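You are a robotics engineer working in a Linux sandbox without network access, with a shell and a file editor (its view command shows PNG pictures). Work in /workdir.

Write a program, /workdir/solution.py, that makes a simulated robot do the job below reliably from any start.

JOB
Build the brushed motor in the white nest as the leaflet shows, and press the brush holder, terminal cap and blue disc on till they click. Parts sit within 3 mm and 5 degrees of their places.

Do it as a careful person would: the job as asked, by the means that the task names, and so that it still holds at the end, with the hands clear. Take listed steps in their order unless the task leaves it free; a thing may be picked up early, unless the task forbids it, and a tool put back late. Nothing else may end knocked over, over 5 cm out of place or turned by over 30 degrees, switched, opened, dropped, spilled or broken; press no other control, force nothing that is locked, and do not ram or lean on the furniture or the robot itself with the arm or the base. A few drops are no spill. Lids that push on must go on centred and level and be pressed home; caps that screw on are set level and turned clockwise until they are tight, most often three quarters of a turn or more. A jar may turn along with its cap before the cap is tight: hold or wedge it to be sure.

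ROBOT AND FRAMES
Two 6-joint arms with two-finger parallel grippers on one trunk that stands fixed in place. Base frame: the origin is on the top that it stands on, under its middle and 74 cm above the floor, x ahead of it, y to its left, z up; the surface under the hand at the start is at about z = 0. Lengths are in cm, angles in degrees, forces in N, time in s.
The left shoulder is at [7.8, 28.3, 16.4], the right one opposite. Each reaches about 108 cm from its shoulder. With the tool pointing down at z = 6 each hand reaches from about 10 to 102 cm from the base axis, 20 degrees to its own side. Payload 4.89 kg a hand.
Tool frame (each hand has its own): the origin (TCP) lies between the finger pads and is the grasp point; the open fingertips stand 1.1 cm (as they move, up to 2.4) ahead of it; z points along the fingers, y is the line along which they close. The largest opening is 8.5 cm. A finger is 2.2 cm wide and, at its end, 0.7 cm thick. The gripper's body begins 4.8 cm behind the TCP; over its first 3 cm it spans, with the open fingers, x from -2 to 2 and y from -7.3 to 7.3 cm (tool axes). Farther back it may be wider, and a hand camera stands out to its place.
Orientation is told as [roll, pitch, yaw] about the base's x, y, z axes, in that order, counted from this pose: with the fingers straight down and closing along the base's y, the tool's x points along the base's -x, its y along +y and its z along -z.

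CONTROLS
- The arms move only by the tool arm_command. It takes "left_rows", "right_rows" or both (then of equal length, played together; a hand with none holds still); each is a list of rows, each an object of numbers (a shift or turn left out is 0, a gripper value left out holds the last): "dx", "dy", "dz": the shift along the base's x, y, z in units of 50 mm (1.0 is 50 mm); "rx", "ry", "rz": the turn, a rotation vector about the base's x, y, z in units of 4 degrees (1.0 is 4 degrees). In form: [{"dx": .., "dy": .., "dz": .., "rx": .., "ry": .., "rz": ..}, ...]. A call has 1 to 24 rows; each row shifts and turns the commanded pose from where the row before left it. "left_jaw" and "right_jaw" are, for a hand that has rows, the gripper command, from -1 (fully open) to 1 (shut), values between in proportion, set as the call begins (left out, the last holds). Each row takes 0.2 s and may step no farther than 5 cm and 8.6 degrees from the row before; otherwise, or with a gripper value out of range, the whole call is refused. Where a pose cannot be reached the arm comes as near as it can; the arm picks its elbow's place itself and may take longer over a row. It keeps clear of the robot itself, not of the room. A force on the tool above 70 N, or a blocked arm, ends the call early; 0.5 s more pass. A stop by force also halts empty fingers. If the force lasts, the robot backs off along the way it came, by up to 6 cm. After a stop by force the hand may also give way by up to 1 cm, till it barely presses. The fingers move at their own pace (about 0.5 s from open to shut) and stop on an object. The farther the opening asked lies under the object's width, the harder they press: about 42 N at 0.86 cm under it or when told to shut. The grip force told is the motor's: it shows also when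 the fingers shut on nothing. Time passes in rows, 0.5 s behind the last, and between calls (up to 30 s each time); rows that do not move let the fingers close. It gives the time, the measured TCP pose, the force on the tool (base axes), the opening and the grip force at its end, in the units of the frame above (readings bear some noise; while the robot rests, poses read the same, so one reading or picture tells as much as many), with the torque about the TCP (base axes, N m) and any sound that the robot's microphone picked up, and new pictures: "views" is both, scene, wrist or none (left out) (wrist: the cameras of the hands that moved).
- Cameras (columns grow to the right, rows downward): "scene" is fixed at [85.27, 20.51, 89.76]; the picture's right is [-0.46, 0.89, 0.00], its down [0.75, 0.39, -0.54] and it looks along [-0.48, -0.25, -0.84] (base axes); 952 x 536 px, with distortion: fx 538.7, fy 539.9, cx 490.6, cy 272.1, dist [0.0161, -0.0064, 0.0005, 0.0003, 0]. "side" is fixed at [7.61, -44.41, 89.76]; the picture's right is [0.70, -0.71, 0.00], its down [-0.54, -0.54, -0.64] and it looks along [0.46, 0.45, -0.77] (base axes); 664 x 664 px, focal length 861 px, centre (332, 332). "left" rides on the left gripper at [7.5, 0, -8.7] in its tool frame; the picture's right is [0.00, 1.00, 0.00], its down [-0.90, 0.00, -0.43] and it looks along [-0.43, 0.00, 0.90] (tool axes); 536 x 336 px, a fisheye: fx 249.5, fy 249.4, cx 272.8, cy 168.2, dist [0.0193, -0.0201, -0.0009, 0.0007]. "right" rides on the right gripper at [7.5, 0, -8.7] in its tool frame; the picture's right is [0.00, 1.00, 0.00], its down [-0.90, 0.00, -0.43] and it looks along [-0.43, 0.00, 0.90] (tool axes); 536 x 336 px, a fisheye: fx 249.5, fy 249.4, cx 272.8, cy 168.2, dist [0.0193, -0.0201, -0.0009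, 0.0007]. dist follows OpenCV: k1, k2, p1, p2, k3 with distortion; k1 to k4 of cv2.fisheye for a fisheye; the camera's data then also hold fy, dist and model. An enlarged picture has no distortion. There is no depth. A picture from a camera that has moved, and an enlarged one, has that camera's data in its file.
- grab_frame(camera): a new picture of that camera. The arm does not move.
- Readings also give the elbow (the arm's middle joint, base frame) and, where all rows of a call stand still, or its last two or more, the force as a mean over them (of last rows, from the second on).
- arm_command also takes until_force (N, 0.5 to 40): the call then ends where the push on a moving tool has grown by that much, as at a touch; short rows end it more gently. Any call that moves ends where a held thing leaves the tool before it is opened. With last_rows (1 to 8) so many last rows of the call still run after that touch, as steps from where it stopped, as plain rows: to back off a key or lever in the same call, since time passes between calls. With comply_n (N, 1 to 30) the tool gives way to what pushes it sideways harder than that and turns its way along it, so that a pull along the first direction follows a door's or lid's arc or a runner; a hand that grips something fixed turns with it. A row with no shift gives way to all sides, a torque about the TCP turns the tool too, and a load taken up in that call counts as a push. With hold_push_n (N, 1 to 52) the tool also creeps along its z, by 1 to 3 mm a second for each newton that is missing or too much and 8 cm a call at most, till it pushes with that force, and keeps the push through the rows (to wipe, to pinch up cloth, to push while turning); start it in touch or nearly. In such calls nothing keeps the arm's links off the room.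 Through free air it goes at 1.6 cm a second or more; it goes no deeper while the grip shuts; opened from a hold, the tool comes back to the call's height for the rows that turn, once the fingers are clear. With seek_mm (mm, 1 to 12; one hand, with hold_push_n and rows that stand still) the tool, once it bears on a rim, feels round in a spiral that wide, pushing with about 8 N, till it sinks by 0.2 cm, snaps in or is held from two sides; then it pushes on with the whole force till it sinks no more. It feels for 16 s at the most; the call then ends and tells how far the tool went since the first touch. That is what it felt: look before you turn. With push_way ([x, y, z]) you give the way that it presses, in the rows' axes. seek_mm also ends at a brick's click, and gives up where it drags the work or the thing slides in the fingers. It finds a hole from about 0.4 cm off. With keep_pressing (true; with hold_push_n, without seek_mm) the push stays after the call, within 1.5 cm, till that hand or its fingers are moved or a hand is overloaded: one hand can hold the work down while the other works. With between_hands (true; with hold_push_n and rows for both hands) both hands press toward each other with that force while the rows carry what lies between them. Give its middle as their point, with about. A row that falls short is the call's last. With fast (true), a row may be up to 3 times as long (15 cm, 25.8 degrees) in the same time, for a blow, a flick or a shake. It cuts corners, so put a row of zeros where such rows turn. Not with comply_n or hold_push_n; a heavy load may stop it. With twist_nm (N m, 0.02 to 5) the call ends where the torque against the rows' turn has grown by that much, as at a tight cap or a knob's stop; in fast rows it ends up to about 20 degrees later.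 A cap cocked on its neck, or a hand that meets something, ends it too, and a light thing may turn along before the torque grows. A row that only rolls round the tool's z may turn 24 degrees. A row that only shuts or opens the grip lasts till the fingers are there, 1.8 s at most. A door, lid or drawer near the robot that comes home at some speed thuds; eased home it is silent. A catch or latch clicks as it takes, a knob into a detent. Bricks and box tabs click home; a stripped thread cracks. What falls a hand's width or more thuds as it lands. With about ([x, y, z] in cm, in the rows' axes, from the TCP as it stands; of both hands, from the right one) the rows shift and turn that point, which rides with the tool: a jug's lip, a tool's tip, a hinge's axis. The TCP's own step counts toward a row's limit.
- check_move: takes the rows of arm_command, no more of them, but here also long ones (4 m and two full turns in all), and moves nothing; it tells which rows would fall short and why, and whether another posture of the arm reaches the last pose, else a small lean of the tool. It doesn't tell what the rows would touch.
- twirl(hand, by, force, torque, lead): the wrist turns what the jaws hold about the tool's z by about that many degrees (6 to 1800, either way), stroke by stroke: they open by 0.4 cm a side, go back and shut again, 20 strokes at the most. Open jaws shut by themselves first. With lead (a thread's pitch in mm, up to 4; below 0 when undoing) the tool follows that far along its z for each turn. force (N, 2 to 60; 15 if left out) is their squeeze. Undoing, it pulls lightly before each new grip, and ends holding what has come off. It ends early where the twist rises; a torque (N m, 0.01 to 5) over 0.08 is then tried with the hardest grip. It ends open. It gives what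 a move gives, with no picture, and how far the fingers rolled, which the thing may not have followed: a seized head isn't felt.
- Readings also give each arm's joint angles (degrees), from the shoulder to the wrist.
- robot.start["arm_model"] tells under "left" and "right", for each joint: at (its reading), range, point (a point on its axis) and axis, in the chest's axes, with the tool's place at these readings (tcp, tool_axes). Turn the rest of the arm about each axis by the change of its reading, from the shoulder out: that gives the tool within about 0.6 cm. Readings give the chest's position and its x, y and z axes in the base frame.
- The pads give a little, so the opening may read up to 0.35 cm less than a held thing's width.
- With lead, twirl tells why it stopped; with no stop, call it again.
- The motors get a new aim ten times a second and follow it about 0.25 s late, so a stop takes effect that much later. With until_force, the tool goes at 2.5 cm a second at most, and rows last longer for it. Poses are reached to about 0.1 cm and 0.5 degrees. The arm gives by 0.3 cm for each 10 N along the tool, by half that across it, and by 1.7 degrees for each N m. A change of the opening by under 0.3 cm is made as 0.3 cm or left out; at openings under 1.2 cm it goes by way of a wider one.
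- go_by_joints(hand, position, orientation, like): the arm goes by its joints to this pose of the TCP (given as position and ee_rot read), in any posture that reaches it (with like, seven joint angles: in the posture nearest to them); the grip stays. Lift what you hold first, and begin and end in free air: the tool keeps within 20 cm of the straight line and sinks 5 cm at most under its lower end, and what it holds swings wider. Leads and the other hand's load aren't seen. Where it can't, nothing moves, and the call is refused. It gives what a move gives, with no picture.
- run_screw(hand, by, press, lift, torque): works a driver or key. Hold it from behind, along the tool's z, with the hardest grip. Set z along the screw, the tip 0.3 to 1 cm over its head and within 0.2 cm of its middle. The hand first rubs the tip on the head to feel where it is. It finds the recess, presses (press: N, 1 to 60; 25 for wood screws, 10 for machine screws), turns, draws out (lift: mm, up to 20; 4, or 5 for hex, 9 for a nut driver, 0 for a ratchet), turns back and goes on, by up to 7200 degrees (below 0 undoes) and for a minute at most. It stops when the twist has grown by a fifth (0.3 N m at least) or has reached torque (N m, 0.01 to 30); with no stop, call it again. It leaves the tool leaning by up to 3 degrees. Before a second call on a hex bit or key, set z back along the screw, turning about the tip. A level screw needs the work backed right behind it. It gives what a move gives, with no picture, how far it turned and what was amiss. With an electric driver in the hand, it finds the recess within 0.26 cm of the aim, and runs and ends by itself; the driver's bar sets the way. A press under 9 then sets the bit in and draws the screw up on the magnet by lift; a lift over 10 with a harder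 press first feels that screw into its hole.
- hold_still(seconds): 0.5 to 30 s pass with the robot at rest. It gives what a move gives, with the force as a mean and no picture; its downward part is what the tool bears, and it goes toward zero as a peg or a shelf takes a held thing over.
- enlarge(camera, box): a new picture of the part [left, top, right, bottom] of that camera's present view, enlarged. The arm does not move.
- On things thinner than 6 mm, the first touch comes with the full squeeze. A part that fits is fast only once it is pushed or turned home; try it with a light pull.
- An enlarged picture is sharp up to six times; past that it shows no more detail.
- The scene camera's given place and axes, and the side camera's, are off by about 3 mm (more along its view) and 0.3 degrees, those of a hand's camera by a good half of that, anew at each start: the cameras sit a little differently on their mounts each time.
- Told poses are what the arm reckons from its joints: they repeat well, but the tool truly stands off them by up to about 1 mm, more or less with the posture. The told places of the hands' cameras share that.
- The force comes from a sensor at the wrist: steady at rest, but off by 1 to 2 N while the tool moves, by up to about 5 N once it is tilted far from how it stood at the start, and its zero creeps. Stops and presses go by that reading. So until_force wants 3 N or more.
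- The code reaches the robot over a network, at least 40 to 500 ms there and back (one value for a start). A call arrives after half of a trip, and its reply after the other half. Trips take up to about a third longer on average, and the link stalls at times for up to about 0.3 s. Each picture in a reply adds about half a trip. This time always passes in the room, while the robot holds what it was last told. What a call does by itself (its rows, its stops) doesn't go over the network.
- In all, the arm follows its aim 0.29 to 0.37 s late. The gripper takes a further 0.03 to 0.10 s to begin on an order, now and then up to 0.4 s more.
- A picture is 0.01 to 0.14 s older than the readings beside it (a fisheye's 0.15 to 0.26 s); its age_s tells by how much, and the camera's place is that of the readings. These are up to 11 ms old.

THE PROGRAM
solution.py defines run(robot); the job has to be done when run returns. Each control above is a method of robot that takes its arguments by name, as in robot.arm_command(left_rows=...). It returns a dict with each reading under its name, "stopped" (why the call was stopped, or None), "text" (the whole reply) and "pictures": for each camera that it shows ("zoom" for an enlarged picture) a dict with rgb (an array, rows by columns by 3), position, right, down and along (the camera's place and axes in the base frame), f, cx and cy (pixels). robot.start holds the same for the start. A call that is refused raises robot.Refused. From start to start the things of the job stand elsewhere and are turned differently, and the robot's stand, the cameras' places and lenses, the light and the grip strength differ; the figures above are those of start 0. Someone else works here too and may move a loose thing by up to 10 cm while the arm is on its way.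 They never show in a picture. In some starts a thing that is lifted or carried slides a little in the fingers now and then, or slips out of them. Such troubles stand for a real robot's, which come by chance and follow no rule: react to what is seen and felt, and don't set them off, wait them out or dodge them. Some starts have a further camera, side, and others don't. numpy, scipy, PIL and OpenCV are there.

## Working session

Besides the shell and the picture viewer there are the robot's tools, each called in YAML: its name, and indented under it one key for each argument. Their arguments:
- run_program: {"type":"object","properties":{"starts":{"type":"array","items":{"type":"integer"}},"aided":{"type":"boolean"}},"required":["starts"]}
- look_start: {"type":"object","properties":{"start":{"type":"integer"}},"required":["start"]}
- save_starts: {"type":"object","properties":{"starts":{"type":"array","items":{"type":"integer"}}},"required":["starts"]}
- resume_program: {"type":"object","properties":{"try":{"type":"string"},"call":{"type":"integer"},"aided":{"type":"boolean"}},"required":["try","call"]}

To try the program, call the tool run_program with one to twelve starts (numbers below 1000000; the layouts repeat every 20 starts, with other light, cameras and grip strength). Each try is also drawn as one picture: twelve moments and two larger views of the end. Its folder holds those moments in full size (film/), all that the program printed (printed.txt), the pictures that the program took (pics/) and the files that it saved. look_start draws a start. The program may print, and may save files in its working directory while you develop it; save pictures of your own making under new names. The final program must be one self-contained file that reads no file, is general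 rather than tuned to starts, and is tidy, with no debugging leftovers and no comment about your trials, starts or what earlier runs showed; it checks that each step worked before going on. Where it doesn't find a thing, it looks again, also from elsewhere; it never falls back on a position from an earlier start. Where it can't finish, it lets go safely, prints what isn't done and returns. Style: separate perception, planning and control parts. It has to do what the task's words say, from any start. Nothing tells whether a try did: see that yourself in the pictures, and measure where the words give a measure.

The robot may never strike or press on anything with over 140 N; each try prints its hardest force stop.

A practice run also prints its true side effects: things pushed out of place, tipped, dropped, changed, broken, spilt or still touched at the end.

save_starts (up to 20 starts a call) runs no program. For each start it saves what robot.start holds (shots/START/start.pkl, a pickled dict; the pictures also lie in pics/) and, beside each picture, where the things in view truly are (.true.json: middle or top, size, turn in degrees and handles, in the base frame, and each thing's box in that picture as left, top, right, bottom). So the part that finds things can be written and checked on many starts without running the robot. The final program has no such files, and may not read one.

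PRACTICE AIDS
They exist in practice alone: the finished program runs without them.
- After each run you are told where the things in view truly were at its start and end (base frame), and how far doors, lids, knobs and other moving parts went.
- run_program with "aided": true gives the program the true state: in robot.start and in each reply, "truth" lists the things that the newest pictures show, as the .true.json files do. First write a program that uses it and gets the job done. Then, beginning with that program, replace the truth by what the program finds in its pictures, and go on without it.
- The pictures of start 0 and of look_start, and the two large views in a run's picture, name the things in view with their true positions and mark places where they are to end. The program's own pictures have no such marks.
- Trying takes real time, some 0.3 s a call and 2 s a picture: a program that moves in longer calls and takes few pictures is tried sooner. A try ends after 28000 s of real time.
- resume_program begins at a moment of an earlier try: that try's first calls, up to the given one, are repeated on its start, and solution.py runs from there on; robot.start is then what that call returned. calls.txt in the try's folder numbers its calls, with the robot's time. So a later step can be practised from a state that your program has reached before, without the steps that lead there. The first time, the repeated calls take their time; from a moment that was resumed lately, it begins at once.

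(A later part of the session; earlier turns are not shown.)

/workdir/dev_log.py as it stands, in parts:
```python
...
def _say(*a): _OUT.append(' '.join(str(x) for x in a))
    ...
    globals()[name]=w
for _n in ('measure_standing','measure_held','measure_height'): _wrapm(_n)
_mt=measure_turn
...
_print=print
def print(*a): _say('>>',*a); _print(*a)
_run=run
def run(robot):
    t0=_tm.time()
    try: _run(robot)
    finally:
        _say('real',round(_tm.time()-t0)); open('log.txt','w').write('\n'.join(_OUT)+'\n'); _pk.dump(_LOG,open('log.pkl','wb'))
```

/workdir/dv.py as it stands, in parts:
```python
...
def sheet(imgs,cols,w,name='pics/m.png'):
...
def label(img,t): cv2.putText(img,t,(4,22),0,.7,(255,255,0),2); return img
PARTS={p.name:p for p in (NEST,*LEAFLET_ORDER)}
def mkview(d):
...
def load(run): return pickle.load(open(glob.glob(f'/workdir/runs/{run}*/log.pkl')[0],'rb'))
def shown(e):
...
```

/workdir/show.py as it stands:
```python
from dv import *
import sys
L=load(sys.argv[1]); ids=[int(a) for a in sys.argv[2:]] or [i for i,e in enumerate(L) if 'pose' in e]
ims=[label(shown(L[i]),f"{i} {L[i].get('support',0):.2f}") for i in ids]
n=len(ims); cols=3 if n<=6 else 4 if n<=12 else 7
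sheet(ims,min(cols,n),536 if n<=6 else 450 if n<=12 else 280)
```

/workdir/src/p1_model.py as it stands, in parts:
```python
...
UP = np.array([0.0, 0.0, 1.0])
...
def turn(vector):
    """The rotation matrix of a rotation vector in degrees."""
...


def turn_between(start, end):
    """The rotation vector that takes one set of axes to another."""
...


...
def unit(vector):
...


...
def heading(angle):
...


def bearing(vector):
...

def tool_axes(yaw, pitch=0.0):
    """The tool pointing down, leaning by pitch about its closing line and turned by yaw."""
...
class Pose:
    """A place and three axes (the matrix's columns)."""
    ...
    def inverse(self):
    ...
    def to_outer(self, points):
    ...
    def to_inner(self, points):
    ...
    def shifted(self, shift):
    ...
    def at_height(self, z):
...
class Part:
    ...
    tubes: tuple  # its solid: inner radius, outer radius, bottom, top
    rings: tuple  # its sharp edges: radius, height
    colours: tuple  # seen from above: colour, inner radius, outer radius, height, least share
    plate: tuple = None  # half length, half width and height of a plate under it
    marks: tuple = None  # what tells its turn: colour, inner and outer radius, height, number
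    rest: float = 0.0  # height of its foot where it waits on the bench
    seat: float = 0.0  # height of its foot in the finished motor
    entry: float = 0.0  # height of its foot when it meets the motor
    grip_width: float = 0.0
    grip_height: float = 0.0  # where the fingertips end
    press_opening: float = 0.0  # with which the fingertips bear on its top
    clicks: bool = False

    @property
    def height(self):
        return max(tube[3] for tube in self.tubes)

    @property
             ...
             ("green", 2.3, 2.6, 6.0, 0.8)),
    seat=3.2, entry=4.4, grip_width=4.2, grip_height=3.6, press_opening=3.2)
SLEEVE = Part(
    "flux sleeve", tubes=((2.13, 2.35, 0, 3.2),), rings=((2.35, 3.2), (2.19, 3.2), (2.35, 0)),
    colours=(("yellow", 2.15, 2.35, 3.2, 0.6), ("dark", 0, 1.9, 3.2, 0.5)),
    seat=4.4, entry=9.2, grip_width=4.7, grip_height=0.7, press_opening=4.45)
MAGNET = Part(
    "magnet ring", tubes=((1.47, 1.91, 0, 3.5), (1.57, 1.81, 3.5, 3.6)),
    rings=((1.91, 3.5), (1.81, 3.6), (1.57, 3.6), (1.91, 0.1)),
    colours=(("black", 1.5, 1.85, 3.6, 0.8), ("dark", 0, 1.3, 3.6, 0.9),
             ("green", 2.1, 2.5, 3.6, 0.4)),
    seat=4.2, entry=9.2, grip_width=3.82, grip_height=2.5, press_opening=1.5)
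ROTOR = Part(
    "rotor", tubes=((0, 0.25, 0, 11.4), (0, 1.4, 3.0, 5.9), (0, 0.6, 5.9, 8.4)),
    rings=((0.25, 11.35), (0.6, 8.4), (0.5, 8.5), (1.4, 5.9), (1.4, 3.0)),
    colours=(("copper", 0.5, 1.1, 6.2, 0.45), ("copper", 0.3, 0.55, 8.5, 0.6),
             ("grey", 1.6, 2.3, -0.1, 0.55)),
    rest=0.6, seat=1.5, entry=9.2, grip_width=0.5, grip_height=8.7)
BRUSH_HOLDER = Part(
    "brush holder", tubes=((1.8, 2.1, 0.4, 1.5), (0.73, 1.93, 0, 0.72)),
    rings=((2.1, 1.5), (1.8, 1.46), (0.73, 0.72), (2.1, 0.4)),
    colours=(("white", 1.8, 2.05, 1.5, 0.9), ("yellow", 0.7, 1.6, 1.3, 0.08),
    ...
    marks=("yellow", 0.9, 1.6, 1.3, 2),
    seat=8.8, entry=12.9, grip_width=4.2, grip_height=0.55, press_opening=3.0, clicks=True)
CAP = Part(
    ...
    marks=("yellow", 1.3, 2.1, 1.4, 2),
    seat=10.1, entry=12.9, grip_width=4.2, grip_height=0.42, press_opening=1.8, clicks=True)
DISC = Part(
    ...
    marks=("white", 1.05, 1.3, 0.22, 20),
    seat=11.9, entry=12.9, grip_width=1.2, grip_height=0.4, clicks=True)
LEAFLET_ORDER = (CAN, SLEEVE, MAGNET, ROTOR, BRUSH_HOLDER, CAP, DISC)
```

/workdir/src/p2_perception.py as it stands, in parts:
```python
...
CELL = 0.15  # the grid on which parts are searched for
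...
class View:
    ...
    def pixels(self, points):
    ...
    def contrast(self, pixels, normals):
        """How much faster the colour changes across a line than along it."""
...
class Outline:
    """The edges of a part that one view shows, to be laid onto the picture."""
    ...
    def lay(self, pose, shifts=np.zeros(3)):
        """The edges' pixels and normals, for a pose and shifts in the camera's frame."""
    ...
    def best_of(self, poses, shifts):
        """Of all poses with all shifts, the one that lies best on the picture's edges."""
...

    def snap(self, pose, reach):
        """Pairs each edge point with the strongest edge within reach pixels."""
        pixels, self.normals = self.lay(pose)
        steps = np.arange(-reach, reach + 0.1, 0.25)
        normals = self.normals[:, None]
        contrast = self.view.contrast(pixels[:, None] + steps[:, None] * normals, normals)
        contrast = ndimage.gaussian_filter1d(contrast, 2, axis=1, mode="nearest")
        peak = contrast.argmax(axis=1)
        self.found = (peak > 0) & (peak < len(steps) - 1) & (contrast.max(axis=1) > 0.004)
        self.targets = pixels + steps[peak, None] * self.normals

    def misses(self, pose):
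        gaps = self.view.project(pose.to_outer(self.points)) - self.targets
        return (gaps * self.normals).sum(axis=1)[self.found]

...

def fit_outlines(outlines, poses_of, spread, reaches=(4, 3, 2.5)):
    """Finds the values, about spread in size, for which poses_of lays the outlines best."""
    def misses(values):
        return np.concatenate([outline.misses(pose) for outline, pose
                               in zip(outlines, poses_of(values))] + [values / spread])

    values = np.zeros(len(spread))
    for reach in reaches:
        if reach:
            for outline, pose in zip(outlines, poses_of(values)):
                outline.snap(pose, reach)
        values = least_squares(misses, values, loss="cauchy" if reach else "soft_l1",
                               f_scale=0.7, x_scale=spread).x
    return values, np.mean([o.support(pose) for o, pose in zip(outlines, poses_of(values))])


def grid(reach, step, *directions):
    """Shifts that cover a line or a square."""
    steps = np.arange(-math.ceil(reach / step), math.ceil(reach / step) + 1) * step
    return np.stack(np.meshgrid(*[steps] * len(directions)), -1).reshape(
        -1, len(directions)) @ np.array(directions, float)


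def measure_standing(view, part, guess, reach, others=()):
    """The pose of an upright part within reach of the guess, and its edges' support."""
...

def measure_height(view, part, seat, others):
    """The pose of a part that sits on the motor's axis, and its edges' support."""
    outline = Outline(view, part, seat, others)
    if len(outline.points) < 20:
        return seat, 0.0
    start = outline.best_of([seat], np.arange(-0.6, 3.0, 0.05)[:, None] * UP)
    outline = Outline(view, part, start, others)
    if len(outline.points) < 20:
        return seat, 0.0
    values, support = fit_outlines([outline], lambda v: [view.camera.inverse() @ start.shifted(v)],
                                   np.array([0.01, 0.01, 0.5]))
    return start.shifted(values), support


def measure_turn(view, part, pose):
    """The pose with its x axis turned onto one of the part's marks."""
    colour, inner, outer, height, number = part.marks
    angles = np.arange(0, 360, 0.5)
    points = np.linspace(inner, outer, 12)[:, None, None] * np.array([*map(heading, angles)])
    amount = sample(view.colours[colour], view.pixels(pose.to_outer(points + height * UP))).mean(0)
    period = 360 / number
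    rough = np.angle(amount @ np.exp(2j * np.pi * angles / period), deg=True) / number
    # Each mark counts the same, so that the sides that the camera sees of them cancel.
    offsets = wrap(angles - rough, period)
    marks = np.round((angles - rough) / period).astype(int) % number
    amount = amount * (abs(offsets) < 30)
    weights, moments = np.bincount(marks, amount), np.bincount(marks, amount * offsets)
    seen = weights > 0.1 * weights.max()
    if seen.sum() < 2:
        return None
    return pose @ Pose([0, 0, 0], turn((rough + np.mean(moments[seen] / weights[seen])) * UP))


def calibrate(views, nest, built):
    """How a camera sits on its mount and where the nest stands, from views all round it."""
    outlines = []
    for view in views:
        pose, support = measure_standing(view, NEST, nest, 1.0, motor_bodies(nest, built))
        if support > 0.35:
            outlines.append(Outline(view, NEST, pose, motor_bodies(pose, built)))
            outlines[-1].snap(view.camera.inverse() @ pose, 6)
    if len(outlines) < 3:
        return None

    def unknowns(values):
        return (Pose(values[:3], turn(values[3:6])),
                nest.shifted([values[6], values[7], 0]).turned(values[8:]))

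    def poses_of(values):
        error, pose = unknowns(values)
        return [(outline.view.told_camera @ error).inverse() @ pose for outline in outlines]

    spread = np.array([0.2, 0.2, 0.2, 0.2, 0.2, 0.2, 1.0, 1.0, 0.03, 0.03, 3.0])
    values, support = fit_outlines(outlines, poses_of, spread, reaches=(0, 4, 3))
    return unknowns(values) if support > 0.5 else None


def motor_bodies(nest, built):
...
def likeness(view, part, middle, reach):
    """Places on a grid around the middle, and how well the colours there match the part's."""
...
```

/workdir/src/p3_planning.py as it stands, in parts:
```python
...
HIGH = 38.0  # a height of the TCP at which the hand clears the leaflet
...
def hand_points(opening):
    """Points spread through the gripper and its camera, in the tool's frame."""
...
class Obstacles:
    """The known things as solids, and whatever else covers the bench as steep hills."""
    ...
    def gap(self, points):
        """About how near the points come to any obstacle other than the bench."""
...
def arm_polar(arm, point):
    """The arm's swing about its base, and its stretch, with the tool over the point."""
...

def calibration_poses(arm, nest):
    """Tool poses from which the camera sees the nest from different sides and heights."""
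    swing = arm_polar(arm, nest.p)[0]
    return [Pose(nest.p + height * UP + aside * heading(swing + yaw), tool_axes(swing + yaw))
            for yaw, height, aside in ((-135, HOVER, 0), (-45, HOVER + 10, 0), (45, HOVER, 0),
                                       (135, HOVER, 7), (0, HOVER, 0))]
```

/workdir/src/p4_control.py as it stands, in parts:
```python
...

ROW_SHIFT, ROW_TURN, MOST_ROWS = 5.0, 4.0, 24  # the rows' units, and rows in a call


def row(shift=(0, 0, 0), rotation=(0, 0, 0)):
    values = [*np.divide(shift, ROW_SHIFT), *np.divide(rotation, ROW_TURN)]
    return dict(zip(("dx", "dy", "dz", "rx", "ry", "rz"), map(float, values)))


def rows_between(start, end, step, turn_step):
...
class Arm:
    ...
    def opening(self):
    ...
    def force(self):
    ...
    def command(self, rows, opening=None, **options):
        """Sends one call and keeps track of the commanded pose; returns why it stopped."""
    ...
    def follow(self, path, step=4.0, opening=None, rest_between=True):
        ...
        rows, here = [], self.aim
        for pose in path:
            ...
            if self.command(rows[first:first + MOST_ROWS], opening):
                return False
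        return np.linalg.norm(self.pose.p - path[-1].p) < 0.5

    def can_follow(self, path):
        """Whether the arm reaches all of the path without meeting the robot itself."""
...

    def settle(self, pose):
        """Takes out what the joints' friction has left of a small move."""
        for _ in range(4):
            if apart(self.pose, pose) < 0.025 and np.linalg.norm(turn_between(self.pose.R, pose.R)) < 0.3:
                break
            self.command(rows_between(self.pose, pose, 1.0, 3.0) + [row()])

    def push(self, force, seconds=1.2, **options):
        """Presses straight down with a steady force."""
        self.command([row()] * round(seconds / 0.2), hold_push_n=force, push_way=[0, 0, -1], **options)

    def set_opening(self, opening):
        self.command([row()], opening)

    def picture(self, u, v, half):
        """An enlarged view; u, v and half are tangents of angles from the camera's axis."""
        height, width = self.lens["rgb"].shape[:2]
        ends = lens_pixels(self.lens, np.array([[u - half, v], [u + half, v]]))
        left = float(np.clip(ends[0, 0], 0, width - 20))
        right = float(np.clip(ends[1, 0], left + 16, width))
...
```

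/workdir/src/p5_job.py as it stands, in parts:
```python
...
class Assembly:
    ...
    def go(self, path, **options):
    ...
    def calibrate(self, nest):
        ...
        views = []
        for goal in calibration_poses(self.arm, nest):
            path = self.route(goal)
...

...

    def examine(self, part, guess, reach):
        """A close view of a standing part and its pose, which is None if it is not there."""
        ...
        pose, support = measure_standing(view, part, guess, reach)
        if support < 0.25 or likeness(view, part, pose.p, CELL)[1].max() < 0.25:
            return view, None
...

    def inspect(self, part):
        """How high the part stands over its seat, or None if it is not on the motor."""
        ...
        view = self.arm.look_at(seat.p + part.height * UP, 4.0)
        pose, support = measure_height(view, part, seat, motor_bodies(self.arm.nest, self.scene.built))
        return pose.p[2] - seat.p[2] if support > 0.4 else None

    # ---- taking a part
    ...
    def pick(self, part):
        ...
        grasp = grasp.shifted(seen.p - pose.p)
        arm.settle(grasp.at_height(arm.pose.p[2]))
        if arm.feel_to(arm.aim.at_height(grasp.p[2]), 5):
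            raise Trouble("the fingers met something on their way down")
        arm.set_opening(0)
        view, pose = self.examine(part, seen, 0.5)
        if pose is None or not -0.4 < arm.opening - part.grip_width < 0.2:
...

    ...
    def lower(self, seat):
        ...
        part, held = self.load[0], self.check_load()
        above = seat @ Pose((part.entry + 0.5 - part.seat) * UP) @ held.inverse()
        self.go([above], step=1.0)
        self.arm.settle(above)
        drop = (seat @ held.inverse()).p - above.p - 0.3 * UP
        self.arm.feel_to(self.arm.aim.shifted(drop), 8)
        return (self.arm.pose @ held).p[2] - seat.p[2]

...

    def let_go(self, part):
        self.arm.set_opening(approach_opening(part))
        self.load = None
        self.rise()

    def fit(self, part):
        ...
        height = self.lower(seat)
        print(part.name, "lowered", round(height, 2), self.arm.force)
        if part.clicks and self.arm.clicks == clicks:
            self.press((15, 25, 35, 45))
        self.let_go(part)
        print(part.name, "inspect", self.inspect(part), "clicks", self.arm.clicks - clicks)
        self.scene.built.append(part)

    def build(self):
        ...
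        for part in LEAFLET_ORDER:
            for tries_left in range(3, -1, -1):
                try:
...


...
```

```bash
cd /workdir && python3 - <<'E'
s=open('src/p2_perception.py').read()
i=s.index('def fit_outlines'); j=s.index('def grid(')
s=s[:i]+'''def fit_outlines(outlines, poses_of, spread, reaches=(4, 3, 2.5), blur=3.0):
    """Finds the values, about spread in size, for which poses_of lays the outlines best.

    Neighbouring edge points err together, so each counts as being off by blur pixels.
    Before each round the edges are paired anew within its reach, unless that is zero.
    """
    def misses(values, tolerance):
        gaps = np.concatenate([o.misses(pose) for o, pose in zip(outlines, poses_of(values))])
        softened = np.sign(gaps) * tolerance * np.sqrt(np.log1p((gaps / tolerance) ** 2))
        return np.concatenate([softened / blur, values / spread])

    values = np.zeros(len(spread))
    for reach in reaches:
        if reach:
            for outline, pose in zip(outlines, poses_of(values)):
                outline.snap(pose, reach)
        values = least_squares(misses, values, x_scale=spread, args=(reach / 3 or 20,)).x
    return values, np.mean([o.support(pose) for o, pose in zip(outlines, poses_of(values))])


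'''+s[j:]
s=s.replace('''    spread = np.array([0.2, 0.2, 0.2, 0.2, 0.2, 0.2, 1.0, 1.0, 0.03, 0.03, 3.0])
    values, support = fit_outlines(outlines, poses_of, spread, reaches=(0, 4, 3))''','''    spread = np.array([0.2, 0.2, 0.25, 0.2, 0.2, 0.2, 1.0, 1.0, 0.1, 0.1, 5.0])
    values, support = fit_outlines(outlines, poses_of, spread, reaches=(0, 4, 3), blur=5.0)''')
s=s.replace("outlines[-1].snap(view.camera.inverse() @ pose, 6)","outlines[-1].snap(view.camera.inverse() @ pose, 4)").replace("if support > 0.35:\n            outlines","if support > 0.2:\n            outlines")
open('src/p2_perception.py','w').write(s)
E
cat >> dv.py <<'E'
def votes(pairs,rmax,z0,z1,res=.01,half=None):
    r=np.arange(.1,rmax,res); z=np.arange(z0,z1,res); acc=0
    for v,pose in pairs:
        pose=Pose(pose.p,pose.R@turn([0,0,bearing(pose.to_inner(v.camera.p))]))
        for a in (range(0,360,12) if half is None else range(-half,half+1,6)):
            o=heading(a); P=pose.to_outer(r[None,:,None]*o+z[:,None,None]*UP); uv=v.pixels(P); t=unit(v.pixels(P+.01*(pose.R@np.cross(UP,o)))-uv)
            c=v.contrast(uv,t[...,::-1]*[1,-1]); acc=acc+c/(c+.01)
    acc/=len(pairs)*(30 if half is None else len(range(-half,half+1,6))); pk=np.argwhere(acc==ndimage.maximum_filter(acc,7))
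    return [(round(float(r[j]),2),round(float(z[i]),2),round(float(acc[i,j]),2)) for i,j in sorted(pk,key=lambda p:-acc[tuple(p)])[:8]],acc
E
cat > t2.py <<'E'
from dv import *
for run in ('010_start0','011_start0'):
    L=load(run); e=L[4]; V=[mkview(d) for d in e['views']]; nest=Pose(*e['nest'])
    m,n=calibrate(V,nest,[]); print(m.p,turn_between(np.eye(3),m.R),n.p,n.yaw,n.tilt)
    for k in range(3):
        m2,n2=calibrate(V[:k]+V[k+1:],nest,[]); print('  ',m2.p,turn_between(np.eye(3),m2.R),n2.p,n2.yaw)
def pairs(ids):
    out=[]
    for i in ids:
        v=mkview(L[i]['view']); v.camera=v.told_camera@m; part=PARTS[L[i]['part']]
        p,s=measure_standing(v,part,Pose(*L[i]['pose']),.4); out.append((v,p)); print(i,p.p,round(s,2),end='; ')
    print(); return out
pairs([5,6,7])
for ids,rm,z0,z1 in [([10,11,12],2.6,2.8,3.5),([15,16,17,20,21,22],2.1,3.2,3.9),([37,38,39],2.3,1.2,1.8),([37,38,39],1.2,0,1.2),([25,26,32,33],.5,11,11.7),([25,26,32,33],.9,8,8.9),([25,26,32,33],1.7,5.3,6.4)]:
    print(votes(pairs(ids),rm,z0,z1)[0][:5])
E
python3 t2.py
```

```text
[ 0.166  0.16  -0.194] [ 0.14  -0.135 -0.082] [31.929  0.019  0.   ] 89.93818550294893 0.011916733011587717
   [ 0.179  0.168 -0.188] [ 0.162 -0.15  -0.115] [31.926  0.018  0.   ] 89.9607902516918
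   [ 0.098  0.095 -0.207] [-0.018  0.013 -0.002] [31.926  0.016  0.   ] 89.92587400552463
   [ 0.171  0.183 -0.194] [ 0.18  -0.171 -0.014] [31.924  0.013  0.   ] 89.85568340603083
[ 0.148  0.079 -0.203] [-0.032 -0.148  0.066] [31.931  0.028  0.   ] 89.82437335628751 0.016027958339126555
   [ 0.125  0.111 -0.206] [ 0.018 -0.076 -0.005] [31.93   0.039  0.   ] 89.91637573937831
   [ 0.104  0.098 -0.2  ] [ 0.016 -0.055  0.121] [31.931  0.026  0.   ] 89.80870429441359
   [ 0.145  0.078 -0.199] [-0.029 -0.147  0.077] [31.929  0.028  0.   ] 89.82300527452273
5 [35.08   8.828  0.   ] 0.93; 6 [35.05   8.834  0.   ] 0.93; 7 [35.017  8.861  0.   ] 0.89; 
10 [32.087 18.286  0.   ] 0.65; 11 [32.048 18.275  0.   ] 0.85; 12 [31.956 18.322  0.   ] 0.87; 
[(2.14, 3.1, 0.88), (2.34, 3.18, 0.87), (2.19, 3.19, 0.82), (2.23, 3.34, 0.69), (2.26, 2.97, 0.62)]
15 [27.784 10.447  0.   ] 0.92; 16 [27.777 10.453  0.   ] 0.76; 17 [27.711 10.461  0.   ] 0.77; 20 [26.557 10.679  0.   ] 0.95; 21 [26.549 10.727  0.   ] 0.75; 22 [26.494 10.768  0.   ] 0.76; 
[(1.91, 3.5, 0.75), (1.48, 3.5, 0.72), (1.81, 3.62, 0.61), (1.58, 3.6, 0.56), (1.63, 3.86, 0.37)]
37 [42.617 -0.399  0.   ] 0.92; 38 [42.562 -0.384  0.   ] 0.87; 39 [42.472 -0.275  0.   ] 0.9; 
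[(2.1, 1.5, 0.88), (1.8, 1.43, 0.79), (1.84, 1.51, 0.6), (1.86, 1.8, 0.39), (1.92, 1.73, 0.38)]
37 [42.617 -0.399  0.   ] 0.92; 38 [42.562 -0.384  0.   ] 0.87; 39 [42.472 -0.275  0.   ] 0.9; 
[(0.72, 0.65, 0.83), (0.47, 1.08, 0.33), (1.15, 0.0, 0.33), (0.68, 1.12, 0.32), (0.66, 1.19, 0.32)]
25 [ 36.91  -13.998   0.6  ] 0.55; 26 [ 36.897 -13.983   0.6  ] 0.61; 32 [ 36.884 -13.942   0.6  ] 0.55; 33 [ 36.888 -13.944   0.6  ] 0.59; 
[(0.17, 11.41, 0.68), (0.27, 11.35, 0.67), (0.1, 11.01, 0.6), (0.27, 11.0, 0.27), (0.47, 11.37, 0.08)]
25 [ 36.91  -13.998   0.6  ] 0.55; 26 [ 36.897 -13.983   0.6  ] 0.61; 32 [ 36.884 -13.942   0.6  ] 0.55; 33 [ 36.888 -13.944   0.6  ] 0.59; 
[(0.6, 8.42, 0.63), (0.15, 8.24, 0.55), (0.12, 8.81, 0.48), (0.53, 8.62, 0.48), (0.5, 8.52, 0.44)]
25 [ 36.91  -13.998   0.6  ] 0.55; 26 [ 36.897 -13.983   0.6  ] 0.61; 32 [ 36.884 -13.942   0.6  ] 0.55; 33 [ 36.888 -13.944   0.6  ] 0.59; 
[(1.4, 5.92, 0.5), (1.19, 5.98, 0.5), (1.26, 6.2, 0.47), (1.26, 6.29, 0.47), (0.52, 6.37, 0.46)]
```

```bash
cd /workdir && python3 - <<'E'
s=open('src/p1_model.py').read()
s=s.replace('rings=((2.35, 3.2), (2.19, 3.2), (2.35, 0)),','\n    rings=((2.35, 3.2), (2.19, 3.2), (2.13, 3.1), (2.35, 0)),').replace('3.2),), \n','3.2),),\n')
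s=s.replace('rings=((1.91, 3.5), (1.81, 3.6), (1.57, 3.6), (1.91, 0.1)),','rings=((1.91, 3.5), (1.81, 3.6), (1.57, 3.6), (1.47, 3.5), (1.91, 0.1), (1.47, 0.1)),')
s=s.replace('rings=((0.25, 11.35), (0.6, 8.4), (0.5, 8.5), (1.4, 5.9), (1.4, 3.0)),','rings=((0.6, 8.42), (0.5, 8.5), (0.17, 11.4), (0.26, 11.33), (1.4, 5.9), (1.4, 3.0)),')
s=s.replace('grip_width=0.5, grip_height=8.7)','grip_width=1.2, grip_height=7.9)')
s=s.replace('rings=((2.1, 1.5), (1.8, 1.46), (0.73, 0.72), (2.1, 0.4)),','rings=((2.1, 1.5), (1.8, 1.43), (0.72, 0.65), (2.1, 0.4)),').replace('(0.73, 1.93, 0, 0.72)','(0.73, 1.93, 0, 0.65)')
s=s.replace('''    grip_width: float = 0.0
''','''    caught: float = 0.0  # once it is less than this over its seat, it has found its way in
    grip_width: float = 0.0
''')
for a,c in [('entry=4.4,',0.7),('seat=4.4, entry=9.2,',4.0),('seat=4.2, entry=9.2,',4.2),('seat=1.5, entry=9.2,',1.2),('seat=8.8, entry=12.9,',0.28),('seat=10.1, entry=12.9,',0.28),('seat=11.9, entry=12.9,',0.6)]:
    s=s.replace(a,f'{a} caught={c},')
open('src/p1_model.py','w').write(s)

s=open('src/p2_perception.py').read()
i=s.index('    def snap('); j=s.index('    def misses(self')
s=s[:i]+'''    def snap(self, pose, reach):
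        """Pairs each edge point with a strong and near edge within reach pixels."""
        pixels, self.normals = self.lay(pose)
        steps = np.arange(-reach, reach + 0.1, 0.25)
        normals = self.normals[:, None]
        contrast = self.view.contrast(pixels[:, None] + steps[:, None] * normals, normals)
        contrast = ndimage.gaussian_filter1d(contrast, 2, axis=1, mode="nearest")
        middle, steps = contrast[:, 1:-1], steps[1:-1]
        peaks = (middle >= contrast[:, :-2]) & (middle > contrast[:, 2:]) & (middle > 0.004)
        weights = peaks * np.sqrt(middle) * np.exp(-(steps / reach) ** 2)
        self.found = peaks.any(axis=1)
        self.targets = pixels + steps[weights.argmax(axis=1), None] * self.normals

'''+s[j:]
i=s.index('def measure_height'); j=s.index('def measure_turn')
s=s[:i]+'''def measure_on_motor(view, part, seat, others, heights):
    """The pose of a part on the motor's axis at one of the heights, and its edges' support."""
    fits = []
    for height in heights:
        start = seat.shifted(height * UP)
        outline = Outline(view, part, start, others)
        if len(outline.points) < 20:
            continue
        start = outline.best_of([start], grid(0.25, 0.04, UP))
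        values, support = fit_outlines(
            [outline], lambda v: [view.camera.inverse() @ start.shifted(v)], np.array([0.03, 0.03, 0.5]))
        fits.append((start.shifted(values), support))
    return max(fits, key=lambda fit: fit[1], default=(seat, 0.0))


'''+s[j:]
open('src/p2_perception.py','w').write(s)

s=open('src/p3_planning.py').read()
i=s.index('def calibration_poses')
s=s[:i]+'''def calibration_poses(arm, scene, nest):
    """Tool poses from which the camera sees the nest from different sides and heights."""
    obstacles, points = Obstacles(scene), hand_points(arm.opening)
    swing, poses = arm_polar(arm, nest.p)[0], []
    for yaw, offset in ((-150, (7, 0, 16)), (-90, (0, 0, 8)), (-45, (0, 6, 24)), (0, (0, 0, 8)),
                        (90, (0, 0, 8)), (135, (0, 6, 24))):
        pose = Pose(nest.p + turn((swing + yaw) * UP) @ offset, tool_axes(swing + yaw))
        while obstacles.gap(pose.to_outer(points)) < 1.5 and pose.p[2] < HIGH:
            pose = pose.shifted(UP)
        poses.append(pose)
    return poses
'''
open('src/p3_planning.py','w').write(s)

s=open('src/p4_control.py').read()
i=s.index('    def settle('); j=s.index('    def set_opening(')
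s=s[:i]+'''    def settle(self, pose):
        """Sinks onto the pose in short steps, each taking out what the last has missed."""
        for steps_left in (3, 2, 1):
            goal = pose.at_height(pose.p[2] + (self.pose.p[2] - pose.p[2]) * (1 - 1 / steps_left))
            self.command(rows_between(self.pose, goal, 1.0, 3.0))

    def push(self, force, **options):
        """Presses straight down with a steady force, giving way to what pushes sideways."""
        aside = np.clip(0.012 * self.force * [1, 1, 0], -0.1, 0.1) * (self.force[2] > 10)
        self.command([row(aside)] + [row()] * 5, hold_push_n=force, push_way=[0, 0, -1], **options)

    def ease_off(self):
        """Takes back a push, which outlasts the call that made it."""
        for _ in range(5):
            if self.force[2] < 3.5:
                break
            self.command([row(GIVE * self.force[2] * UP), row()])

'''+s[j:]
s=s.replace('''

def row(shift''','''GIVE = 0.033  # how far the arm yields along the tool, for each newton


def row(shift''',1).replace("rows in a call\nGIVE","rows in a call\nGIVE")
s=s.replace('''                return False
        return np.linalg.norm(self.pose.p - path[-1].p) < 0.5''','''                return False
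        if 0.3 < np.linalg.norm(self.pose.p - here.p) < 3:
            self.command(rows_between(self.aim, here, step, 8.0) + [row()])
        return np.linalg.norm(self.pose.p - here.p) < 0.5''')
open('src/p4_control.py','w').write(s)

s=open('src/p5_job.py').read()
s=s.replace("calibration_poses(self.arm, nest)","calibration_poses(self.arm, self.scene, nest)")
s=s.replace('''        pose, support = measure_height(view, part, seat, motor_bodies(self.arm.nest, self.scene.built))
        return pose.p[2] - seat.p[2] if support > 0.4 else None
''','''        others = motor_bodies(self.arm.nest, self.scene.built)
        for heights, least in (([0], 0.45), (np.arange(0.4, part.entry - part.seat, 0.4), 0.55)):
            pose, support = measure_on_motor(view, part, seat, others, heights)
            if support > least:
                return pose.p[2] - seat.p[2]
        return None
''')
s=s.replace('''        if support < 0.25 or likeness(view, part, pose.p, CELL)[1].max() < 0.25:''','''        if support < 0.35 or (not gripped and likeness(view, part, pose.p, CELL)[1].max() < 0.4):''').replace("def examine(self, part, guess, reach):","def examine(self, part, guess, reach, gripped=False):")
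s=s.replace("view, pose = self.examine(part, seen, 0.5)","view, pose = self.examine(part, seen, 0.5, gripped=True)")
s=s.replace('''        arm.settle(grasp.at_height(arm.pose.p[2]))
''','''        arm.settle(grasp.at_height(arm.pose.p[2] - 0.6))
''')
s=s.replace('''        above = seat @ Pose((part.entry + 0.5 - part.seat) * UP) @ held.inverse()
        self.go([above], step=1.0)
        self.arm.settle(above)
        drop = (seat @ held.inverse()).p - above.p - 0.3 * UP
''','''        above = seat @ Pose((part.entry + 0.3 - part.seat) * UP) @ held.inverse()
        self.go([above.shifted(0.7 * UP)], step=1.0)
        self.arm.settle(above)
        print("   off", np.round(self.arm.pose.p - above.p, 2), np.round(turn_between(self.arm.pose.R, above.R), 1))
        drop = (seat @ held.inverse()).p - above.p - 0.5 * UP
''')
s=s.replace('''    def let_go(self, part):
''','''    def let_go(self, part):
        self.arm.ease_off()
''')
s=s.replace('''        print(part.name, "lowered", round(height, 2), self.arm.force)
''','''        print(part.name, "lowered", round(height, 2))
''')
s=s.replace('''        self.let_go(part)
        print(part.name, "inspect", self.inspect(part), "clicks"''','''        self.let_go(part)
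        print(part.name, "inspect", round(self.inspect(part) or 99, 2), "clicks"''')
s=s.replace("range(3, -1, -1)","range(2, -1, -1)")
open('src/p5_job.py','w').write(s)
s=open('dev_log.py').read().replace("'measure_height'","'measure_on_motor'").replace("_say('>>',*a); _print(*a)","_say('>>',*a)").replace("_say('real'","_print(' | '.join(l[3:] for l in _OUT if l.startswith('>>') and ':' in l)[:400]); _say('real'")
open('dev_log.py','w').write(s)
E
./build.sh dev_log.py
```

```text
(no output)
```

run_program:
  starts: [0,1,2]

```text
start 0: the program ran to its end; ended at 286 s after 228 calls; force stops 0; side effects: none; picture: runs/013_start0/film.png
truly, at the start (base frame, cm): large motor can middle [35.1, 8.8, 3.0], turned 99.0 degrees; flux sleeve middle [32.1, 18.2, 1.6], turned -115.0 degrees; ferrite magnet ring middle [27.8, 10.4, 1.8], turned -4.0 degrees; large wound rotor middle [37.0, -14.0, 6.3], turned -90.0 degrees; brush holder middle [42.7, -0.4, 0.8], turned 31.0 degrees; terminal cap middle [24.7, -12.1, 0.8], turned 26.0 degrees; speed sensor disc middle [31.2, -11.8, 0.7], turned 100.0 degrees; parts bin middle [65.5, 48.0, 3.0], turned -93.0 degrees; leaflet middle [57.8, 7.1, 13.3], turned -88.0 degrees; parts bin middle [65.5, -48.0, 3.0], turned -87.0 degrees
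truly, at the end (base frame, cm): large motor can middle [32.0, 0.0, 6.2], turned 25.0 degrees; flux sleeve middle [32.0, 0.0, 6.0], turned -136.0 degrees; ferrite magnet ring middle [32.0, 0.0, 6.0], turned -18.0 degrees; large wound rotor middle [32.0, 0.0, 7.2], turned -75.0 degrees; brush holder middle [32.0, 0.0, 9.6], turned 90.0 degrees; terminal cap middle [32.0, 0.0, 10.9], turned 90.0 degrees; speed sensor disc middle [32.0, 0.0, 12.7], turned 123.0 degrees; leaflet middle [57.8, 7.1, 13.3], turned -88.0 degrees
flux sleeve: it was no longer where it had been

start 1: the program ran to its end; ended at 284 s after 216 calls; force stops 0; side effects: none; picture: runs/013_start1/film.png
truly, at the start (base frame, cm): large motor can middle [29.6, 18.9, 3.0], turned -96.0 degrees; flux sleeve middle [2.3, 19.4, 1.6], turned 63.0 degrees; ferrite magnet ring middle [19.2, 3.9, 1.8], turned -146.0 degrees; large wound rotor middle [27.0, 1.0, 6.3], turned -90.0 degrees; brush holder middle [11.0, -4.1, 0.8], turned 175.0 degrees; terminal cap middle [24.2, -7.8, 0.8], turned -169.0 degrees; speed sensor disc middle [32.5, 11.5, 0.7], turned -118.0 degrees; leaflet middle [49.9, 7.2, 13.3], turned -84.0 degrees; parts bin middle [55.5, 63.0, 3.0], turned -93.0 degrees
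truly, at the end (base frame, cm): large motor can middle [22.0, 15.0, 6.2], turned -96.0 degrees; flux sleeve middle [21.9, 15.0, 6.0], turned 48.0 degrees; ferrite magnet ring middle [21.9, 14.9, 6.0], turned -130.0 degrees; large wound rotor middle [22.0, 15.0, 7.2], turned -76.0 degrees; brush holder middle [22.0, 15.0, 9.6], turned 90.0 degrees; terminal cap middle [22.0, 15.0, 10.9], turned -90.0 degrees; speed sensor disc middle [22.1, 15.1, 13.1], turned -107.0 degrees; leaflet middle [49.9, 7.2, 13.3], turned -84.0 degrees

start 2: the program ran to its end; ended at 280 s after 214 calls; force stops 0; side effects: none; picture: runs/013_start2/film.png
truly, at the start (base frame, cm): large motor can middle [20.3, 19.0, 3.0], turned 128.0 degrees; flux sleeve middle [10.7, 14.9, 1.6], turned -15.0 degrees; ferrite magnet ring middle [25.7, 31.6, 1.8], turned 60.0 degrees; large wound rotor middle [22.0, -9.0, 6.3], turned -90.0 degrees; brush holder middle [27.6, -1.9, 0.8], turned 37.0 degrees; terminal cap middle [22.6, -19.1, 0.8], turned -46.0 degrees; speed sensor disc middle [14.3, -5.1, 0.7], turned 23.0 degrees; parts bin middle [50.5, 53.0, 3.0], turned -93.0 degrees; leaflet middle [43.4, 4.2, 13.3], turned -94.0 degrees
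truly, at the end (base frame, cm): large motor can middle [17.0, 4.9, 6.2], turned 113.0 degrees; flux sleeve middle [17.0, 5.0, 6.0], turned -31.0 degrees; ferrite magnet ring middle [17.0, 5.0, 6.0], turned 60.0 degrees; large wound rotor middle [17.0, 4.9, 7.2], turned -75.0 degrees; brush holder middle [17.0, 4.9, 9.6], turned 90.0 degrees; terminal cap middle [17.0, 4.9, 10.9], turned 91.0 degrees; speed sensor disc middle [17.0, 4.9, 12.6], turned 19.0 degrees; leaflet middle [43.4, 4.2, 13.3], turned -94.0 degrees
```

```bash
cd /workdir && grep -v "wide\|turn" runs/013_start0/log.txt | cut -c1-135 | sed 's/stopped in row.*/STOP/; s/{.until_force.: /U/; s/{.hold_push_n.: /P/' | grep -v "U5\|standing\|o [0-9.]* F \[[^]]*\]  $" ; for s in 1 2; do echo; grep "cal\|>>\|hold_push\|held\|on_motor" runs/013_start$s/log.txt | cut -c1-135| sed 's/{.hold_push_n.: /P/' ; done; tail -qn1 runs/013_start*/log.txt
```

```text
#4 cal 6 ('[0.11 0.11 -0.20]', '[0.02 -0.02 -0.11]', '[31.93 0.02 0.00]', -269.98, 0.02)
#8 held can [0.18 0.05 5.84] d [-0.01 0.00 -0.01] rot [0.0 -0.2 0.0] sup 0.95 
>>    off [ 0.04  0.08 -0.01] [0.4 0.1 0. ]
   t78 r [32.14 0.15 9.03] yaw 45 o 4.2 F [-0.5 -0.1 0.9] U8} STOP
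>> can lowered -0.01
#9 on_motor can [31.97 0.04 3.18] d [0.04 0.02 -0.02] rot [0.0 0.0 0.0] sup 0.84 
>> can inspect -0.02 clicks 0
>> flux sleeve: it was no longer where it had been
#17 held flux sleeve [0.15 0.04 2.92] d [-0.02 0.00 0.04] rot [-0.0 0.0 0.0] sup 0.79 
>>    off [0.06 0.01 0.  ] [0.1 0.2 0.1]
   t120 r [32.10 0.12 7.26] yaw 45 o 4.64 F [-0.4 0.3 0.9] U8} STOP
>> flux sleeve lowered -0.06
#18 on_motor flux sleeve [31.95 0.05 4.49] d [0.02 0.04 0.09] rot [0.0 0.0 0.0] sup 0.74 
>> flux sleeve inspect 0.09 clicks 0
#22 held magnet ring [0.06 0.04 4.80] d [-0.02 0.00 0.01] rot [-0.0 -0.2 0.0] sup 0.80 
>>    off [-0.01  0.04 -0.04] [ 0.  0. -0.]
   t147 r [31.99 0.04 11.48] yaw 45 o 3.8 F [-0.1 1.1 1.1] U8} STOP
>> magnet ring lowered 2.48
#23 on_motor magnet ring [31.92 0.05 4.29] d [-0.00 0.03 0.09] rot [0.0 0.0 0.0] sup 0.73 
>> magnet ring inspect 0.09 clicks 0
#27 held rotor [-0.07 0.06 10.11] d [-0.08 0.01 -0.37] rot [-0.0 -2.1 0.0] sup 0.58 
>>    off [-0.01 -0.09  0.04] [0.1 0.4 0.2]
   t177 r [32.18 0.14 11.98] yaw 45 o 1.2 F [0.0 0.3 0.9] U8} STOP
>> rotor lowered 0.38
#28 on_motor rotor [31.94 0.02 1.64] d [0.01 -0.00 0.14] rot [0.0 0.0 0.0] sup 0.63 
>> rotor inspect 0.14 clicks 0
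#32 held brush holder [0.06 0.04 2.87] d [-0.00 -0.00 0.00] rot [0.0 0.1 -0.0] sup 0.90 
>>    off [ 0.04 -0.02 -0.04] [ 0.4 -0.1  0.2]
   t205 r [32.04 0.06 11.78] yaw 90 o 4.2 F [0.4 -0.2 1.0] U8} STOP
>> brush holder lowered 0.11
   t207 r [32.04 0.05 11.76] yaw -270 o 4.2 F [0.4 -1.3 12.9] P15} 
   t209 r [32.05 0.05 11.75] yaw -270 o 4.2 F [-1.6 -2.8 22.8] P25} 
   t211 r [32.02 0.01 11.63] yaw -270 o 4.2 F [-4.3 -5.4 35.7] P35}  heard: snap
#33 on_motor brush holder [31.94 0.03 8.82] d [0.01 0.01 0.02] rot [0.0 0.0 0.0] sup 0.92 
>> brush holder inspect 0.02 clicks 1
#37 held terminal cap [0.07 0.04 2.69] d [0.02 0.00 -0.02] rot [0.0 0.3 -0.0] sup 0.94 
>>    off [-0.05  0.03 -0.01] [-0.1 -0.1  0. ]
   t242 r [31.96 0.10 12.95] yaw 90 o 4.2 F [0.2 -0.4 1.2] U8} STOP
>> terminal cap lowered 0.16
   t244 r [31.96 0.06 12.91] yaw 90 o 4.2 F [-0.2 -2.7 14.3] P15} 
   t246 r [32.00 0.03 12.89] yaw 90 o 4.2 F [-1.5 -3.8 24.4] P25} 
   t248 r [31.98 0.06 12.45] yaw 90 o 4.2 F [-3.0 -4.4 30.7] P35}  heard: snap
#38 on_motor terminal cap [31.89 0.04 10.12] d [-0.03 0.02 0.02] rot [0.0 0.0 0.0] sup 0.94 
>> terminal cap inspect 0.02 clicks 1
#42 held blue disc [0.27 0.05 2.47] d [0.20 0.01 -0.36] rot [-0.0 -4.8 0.0] sup 0.70 
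>>    off [-0.02 -0.01  0.01] [0.1 0.1 0.1]
   t275 r [32.39 0.06 15.63] yaw 11 o 1.2 F [0.3 0.2 1.5] U8} STOP
>> blue disc lowered 1.29
   t277 r [32.43 0.08 15.63] yaw 11 o 1.2 F [-2.2 -1.8 16.5] P15} 
   t279 r [32.55 0.09 15.49] yaw 11 o 1.2 F [-1.6 -2.6 25.5] P25} 
   t281 r [32.53 0.09 15.47] yaw 11 o 1.2 F [-1.2 -3.2 35.0] P35} 
   t283 r [32.54 0.10 15.45] yaw 11 o 1.2 F [-2.8 -4.9 44.8] P45} 
#43 on_motor blue disc [31.93 0.05 11.97] d [-0.00 0.03 0.07] rot [0.0 0.0 0.0] sup 0.68 
>> blue disc inspect 0.07 clicks 0
real 781

#4 cal 6 ('[0.00 0.19 -0.08]', '[0.15 -0.13 0.28]', '[21.99 14.91 0.00]', 89.94, 0.01)
#8 held can [-0.11 -0.08 5.88] d [0.01 -0.01 -0.02] rot [-0.0 -0.1 0.0] sup 0.93 
>>    off [ 0.07 -0.    0.02] [-0.1 -0.5 -0. ]
>> can lowered 0.01
#9 on_motor can [21.95 14.92 3.18] d [-0.03 0.01 -0.02] rot [0.0 0.0 0.0] sup 0.93 
>> can inspect -0.02 clicks 0
#13 held flux sleeve [-0.08 -0.08 2.87] d [-0.03 0.00 0.05] rot [0.0 -0.0 -0.0] sup 0.82 
>>    off [-0.01  0.02  0.07] [-0.2  0.1 -0.1]
>> flux sleeve lowered -0.02
#14 on_motor flux sleeve [21.94 14.94 4.20] d [-0.05 0.03 -0.20] rot [0.0 0.0 0.0] sup 0.73 
>> flux sleeve inspect -0.2 clicks 0
#18 held magnet ring [-0.05 -0.07 4.79] d [-0.02 -0.00 0.02] rot [0.0 -0.2 0.0] sup 0.85 
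>>    off [0.06 0.11 0.02] [0.3 0.2 0.2]
>> magnet ring lowered 2.48
#19 on_motor magnet ring [21.98 14.91 4.04] d [-0.01 -0.00 -0.16] rot [0.0 0.0 0.0] sup 0.27 
#20 on_motor magnet ring [22.00 14.90 5.73] d [0.01 -0.01 1.53] rot [0.0 0.0 0.0] sup 0.36 
>> magnet ring inspect 99 clicks 0
#24 held rotor [-0.13 0.00 9.99] d [-0.08 0.00 -0.32] rot [-0.0 -1.9 0.0] sup 0.49 
>>    off [0.03 0.02 0.01] [ 0.1 -0.2 -0. ]
>> rotor lowered 0.35
#25 on_motor rotor [21.95 14.93 1.55] d [-0.03 0.02 0.05] rot [0.0 0.0 0.0] sup 0.34 
#26 on_motor rotor [21.96 14.93 1.58] d [-0.03 0.02 0.08] rot [0.0 0.0 0.0] sup 0.29 
>> rotor inspect 99 clicks 0
#30 held brush holder [-0.05 -0.08 2.82] d [0.00 -0.00 0.01] rot [-0.0 0.1 0.0] sup 0.89 
>>    off [-0.05 -0.02  0.02] [-0.2  0.2 -0.1]
>> brush holder lowered 0.15
   t204 r [21.97 14.90 11.75] yaw 89 o 4.21 F [0.1 -0.7 14.5] P15} 
   t206 r [21.96 14.93 11.66] yaw 89 o 4.21 F [0.9 -3.1 24.4] P25}  heard: snap
#31 on_motor brush holder [21.97 14.89 8.82] d [-0.01 -0.02 0.02] rot [0.0 0.0 0.0] sup 0.90 
>> brush holder inspect 0.02 clicks 1
#35 held terminal cap [0.04 -0.07 2.62] d [0.04 -0.00 -0.04] rot [0.0 0.3 0.0] sup 0.97 
>>    off [-0.06  0.02 -0.04] [0.3 0.2 0.3]
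>> terminal cap lowered 0.19
   t240 r [21.94 15.10 12.89] yaw 89 o 4.21 F [0.4 -2.9 14.9] P15} 
   t242 r [21.93 15.09 12.87] yaw 90 o 4.21 F [0.9 -2.9 23.9] P25} 
   t244 r [21.94 15.05 12.68] yaw 89 o 4.21 F [-0.3 -4.8 32.6] P35}  heard: snap
#36 on_motor terminal cap [21.98 14.90 10.10] d [-0.01 -0.01 0.00] rot [0.0 0.0 0.0] sup 0.90 
>> terminal cap inspect 0.0 clicks 1
#40 held blue disc [0.30 -0.08 2.42] d [0.34 -0.01 -0.40] rot [-0.0 3.2 -0.0] sup 0.75 
>>    off [ 0.03 -0.03  0.13] [-0.1 -0.4 -0.1]
>> blue disc lowered 1.43
   t273 r [22.05 15.10 15.77] yaw 70 o 1.19 F [-0.9 -2.9 15.6] P15} 
   t275 r [22.05 15.19 15.63] yaw 70 o 1.19 F [0.3 -1.8 24.3] P25} 
   t276 r [22.08 15.21 15.62] yaw 70 o 1.19 F [-0.9 -2.1 33.9] P35} 
   t278 r [22.09 15.22 15.62] yaw 70 o 1.19 F [-1.7 -3.8 44.9] P45} 
#41 on_motor blue disc [21.99 14.91 12.18] d [-0.00 -0.00 0.28] rot [0.0 0.0 0.0] sup 0.20 
#42 on_motor blue disc [21.99 14.91 12.73] d [0.00 -0.00 0.83] rot [0.0 0.0 0.0] sup 0.33 
>> blue disc inspect 99 clicks 0

#4 cal 6 ('[0.08 -0.01 0.32]', '[-0.05 -0.17 0.03]', '[17.08 4.96 0.00]', 89.97, 0.02)
#8 held can [-0.10 -0.02 5.73] d [-0.01 -0.00 0.00] rot [0.0 -0.1 0.0] sup 0.90 
>>    off [0.02 0.02 0.  ] [ 0.3  0.2 -0. ]
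>> can lowered 0.02
#9 on_motor can [17.08 4.94 3.21] d [0.00 -0.02 0.01] rot [0.0 0.0 0.0] sup 0.91 
>> can inspect 0.01 clicks 0
#13 held flux sleeve [-0.06 -0.02 2.88] d [-0.00 0.00 -0.00] rot [0.0 -0.1 0.0] sup 0.70 
>>    off [-0.01  0.04 -0.  ] [-0.   0.1 -0. ]
>> flux sleeve lowered -0.0
#14 on_motor flux sleeve [17.11 4.97 4.33] d [0.03 0.00 -0.07] rot [0.0 0.0 0.0] sup 0.85 
>> flux sleeve inspect -0.07 clicks 0
#18 held magnet ring [-0.07 -0.04 4.75] d [0.00 -0.00 -0.02] rot [0.0 -0.2 0.0] sup 0.81 
>>    off [0.09 0.03 0.03] [-0.2  0.1  0. ]
>> magnet ring lowered 2.54
#19 on_motor magnet ring [17.05 4.98 4.25] d [-0.02 0.01 0.05] rot [0.0 0.0 0.0] sup 0.70 
>> magnet ring inspect 0.05 clicks 0
#23 held rotor [-0.21 -0.01 9.90] d [-0.09 0.01 -0.33] rot [-0.0 -2.1 0.0] sup 0.55 
>>    off [ 0.04  0.07 -0.03] [-0.1  0.2  0.1]
>> rotor lowered 0.4
#24 on_motor rotor [17.08 4.95 1.49] d [0.00 -0.01 -0.01] rot [0.0 0.0 0.0] sup 0.72 
>> rotor inspect -0.01 clicks 0
#28 held brush holder [-0.10 -0.02 2.76] d [0.01 -0.00 -0.01] rot [0.0 -0.0 0.0] sup 0.88 
>>    off [ 0.03  0.02 -0.05] [-0.3  0.  -0. ]
>> brush holder lowered 0.18
   t200 r [17.09 5.00 11.72] yaw -270 o 4.2 F [-2.4 -3.3 16.2] P15} 
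   t202 r [17.09 4.99 11.71] yaw -270 o 4.2 F [-4.1 -2.8 25.7] P25} 
   t203 r [17.03 4.98 11.61] yaw -270 o 4.2 F [-1.6 -5.0 35.8] P35}  heard: snap
#29 on_motor brush holder [17.06 4.92 8.79] d [-0.02 -0.05 -0.01] rot [0.0 0.0 0.0] sup 0.87 
>> brush holder inspect -0.01 clicks 1
#33 held terminal cap [0.05 -0.02 2.55] d [0.04 0.00 -0.06] rot [0.0 0.3 -0.0] sup 0.96 
>>    off [-0.01  0.06 -0.06] [ 0.2  0.3 -0.4]
>> terminal cap lowered 0.2
   t242 r [17.05 5.07 12.74] yaw -270 o 4.2 F [-3.8 -3.1 14.1] P15}  heard: snap
#34 on_motor terminal cap [17.08 4.94 10.10] d [0.01 -0.03 -0.00] rot [0.0 0.0 0.0] sup 0.89 
>> terminal cap inspect -0.0 clicks 1
#38 held blue disc [-0.11 -0.02 2.81] d [0.04 0.01 -0.04] rot [-0.0 0.6 0.0] sup 0.80 
>>    off [ 0.01 -0.    0.04] [ 0.5  0.1 -0. ]
>> blue disc lowered 0.17
   t271 r [17.05 4.95 14.86] yaw 54 o 1.16 F [-0.9 -1.4 15.3] P15} 
   t273 r [17.04 4.95 14.84] yaw 54 o 1.16 F [-0.8 -1.5 24.8] P25} 
   t275 r [17.04 4.96 14.75] yaw 54 o 1.16 F [-2.3 -5.4 35.5] P35}  heard: snap
#39 on_motor blue disc [17.07 4.96 11.79] d [-0.01 -0.01 -0.11] rot [0.0 0.0 0.0] sup 0.63 
>> blue disc inspect -0.11 clicks 1
real 781
real 805
real 760
```

```bash
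cd /workdir; cat > t2.py <<'E'
from dv import *
ims=[]
for run,ids in (('013_start0',(41,42,26,27)),('013_start1',(39,40,19,25)),('013_start2',(37,38,39,23))):
    L=load(run); ims+=[label(shown(L[i]),f"{i} {L[i].get('support',0):.2f}") for i in ids]
sheet(ims,4,490)
E
python3 t2.py; grep -n -B3 -A6 "no longer" runs/013_start0/log.txt | cut -c1-150
```

```text
16->> can inspect -0.02 clicks 0
17-#10 standing flux sleeve [32.09 18.28 0.00] d [0.03 0.10 0.00] rot [0.0 0.0 0.0] sup 0.70 like 0.99
18-#11 standing flux sleeve [32.15 18.81 0.00] d [0.07 0.53 0.00] rot [0.0 0.0 0.0] sup 0.10 like 0.00
19:>> flux sleeve: it was no longer where it had been
20-#12 standing flux sleeve [32.16 19.24 0.00] d [0.08 0.96 0.00] rot [0.0 0.0 -0.0] sup 0.08 like 0.00
21-#13 wide [32 18 18]
22-#14 standing flux sleeve [26.58 23.73 0.00] d [0.05 0.01 0.00] rot [0.0 0.0 0.0] sup 0.77 like 0.99
23-#15 standing flux sleeve [26.54 23.74 0.00] d [-0.04 0.00 0.00] rot [0.0 0.0 -0.0] sup 0.74 like 0.99
24-   t104 r [26.58 23.80 2.83] yaw 60 o 6.19 F [-0.2 0.1 0.1] {'until_force': 5} 
25-   t106 r [26.60 23.80 2.85] yaw 60 o 4.64 F [-0.8 0.3 0.3]  
```

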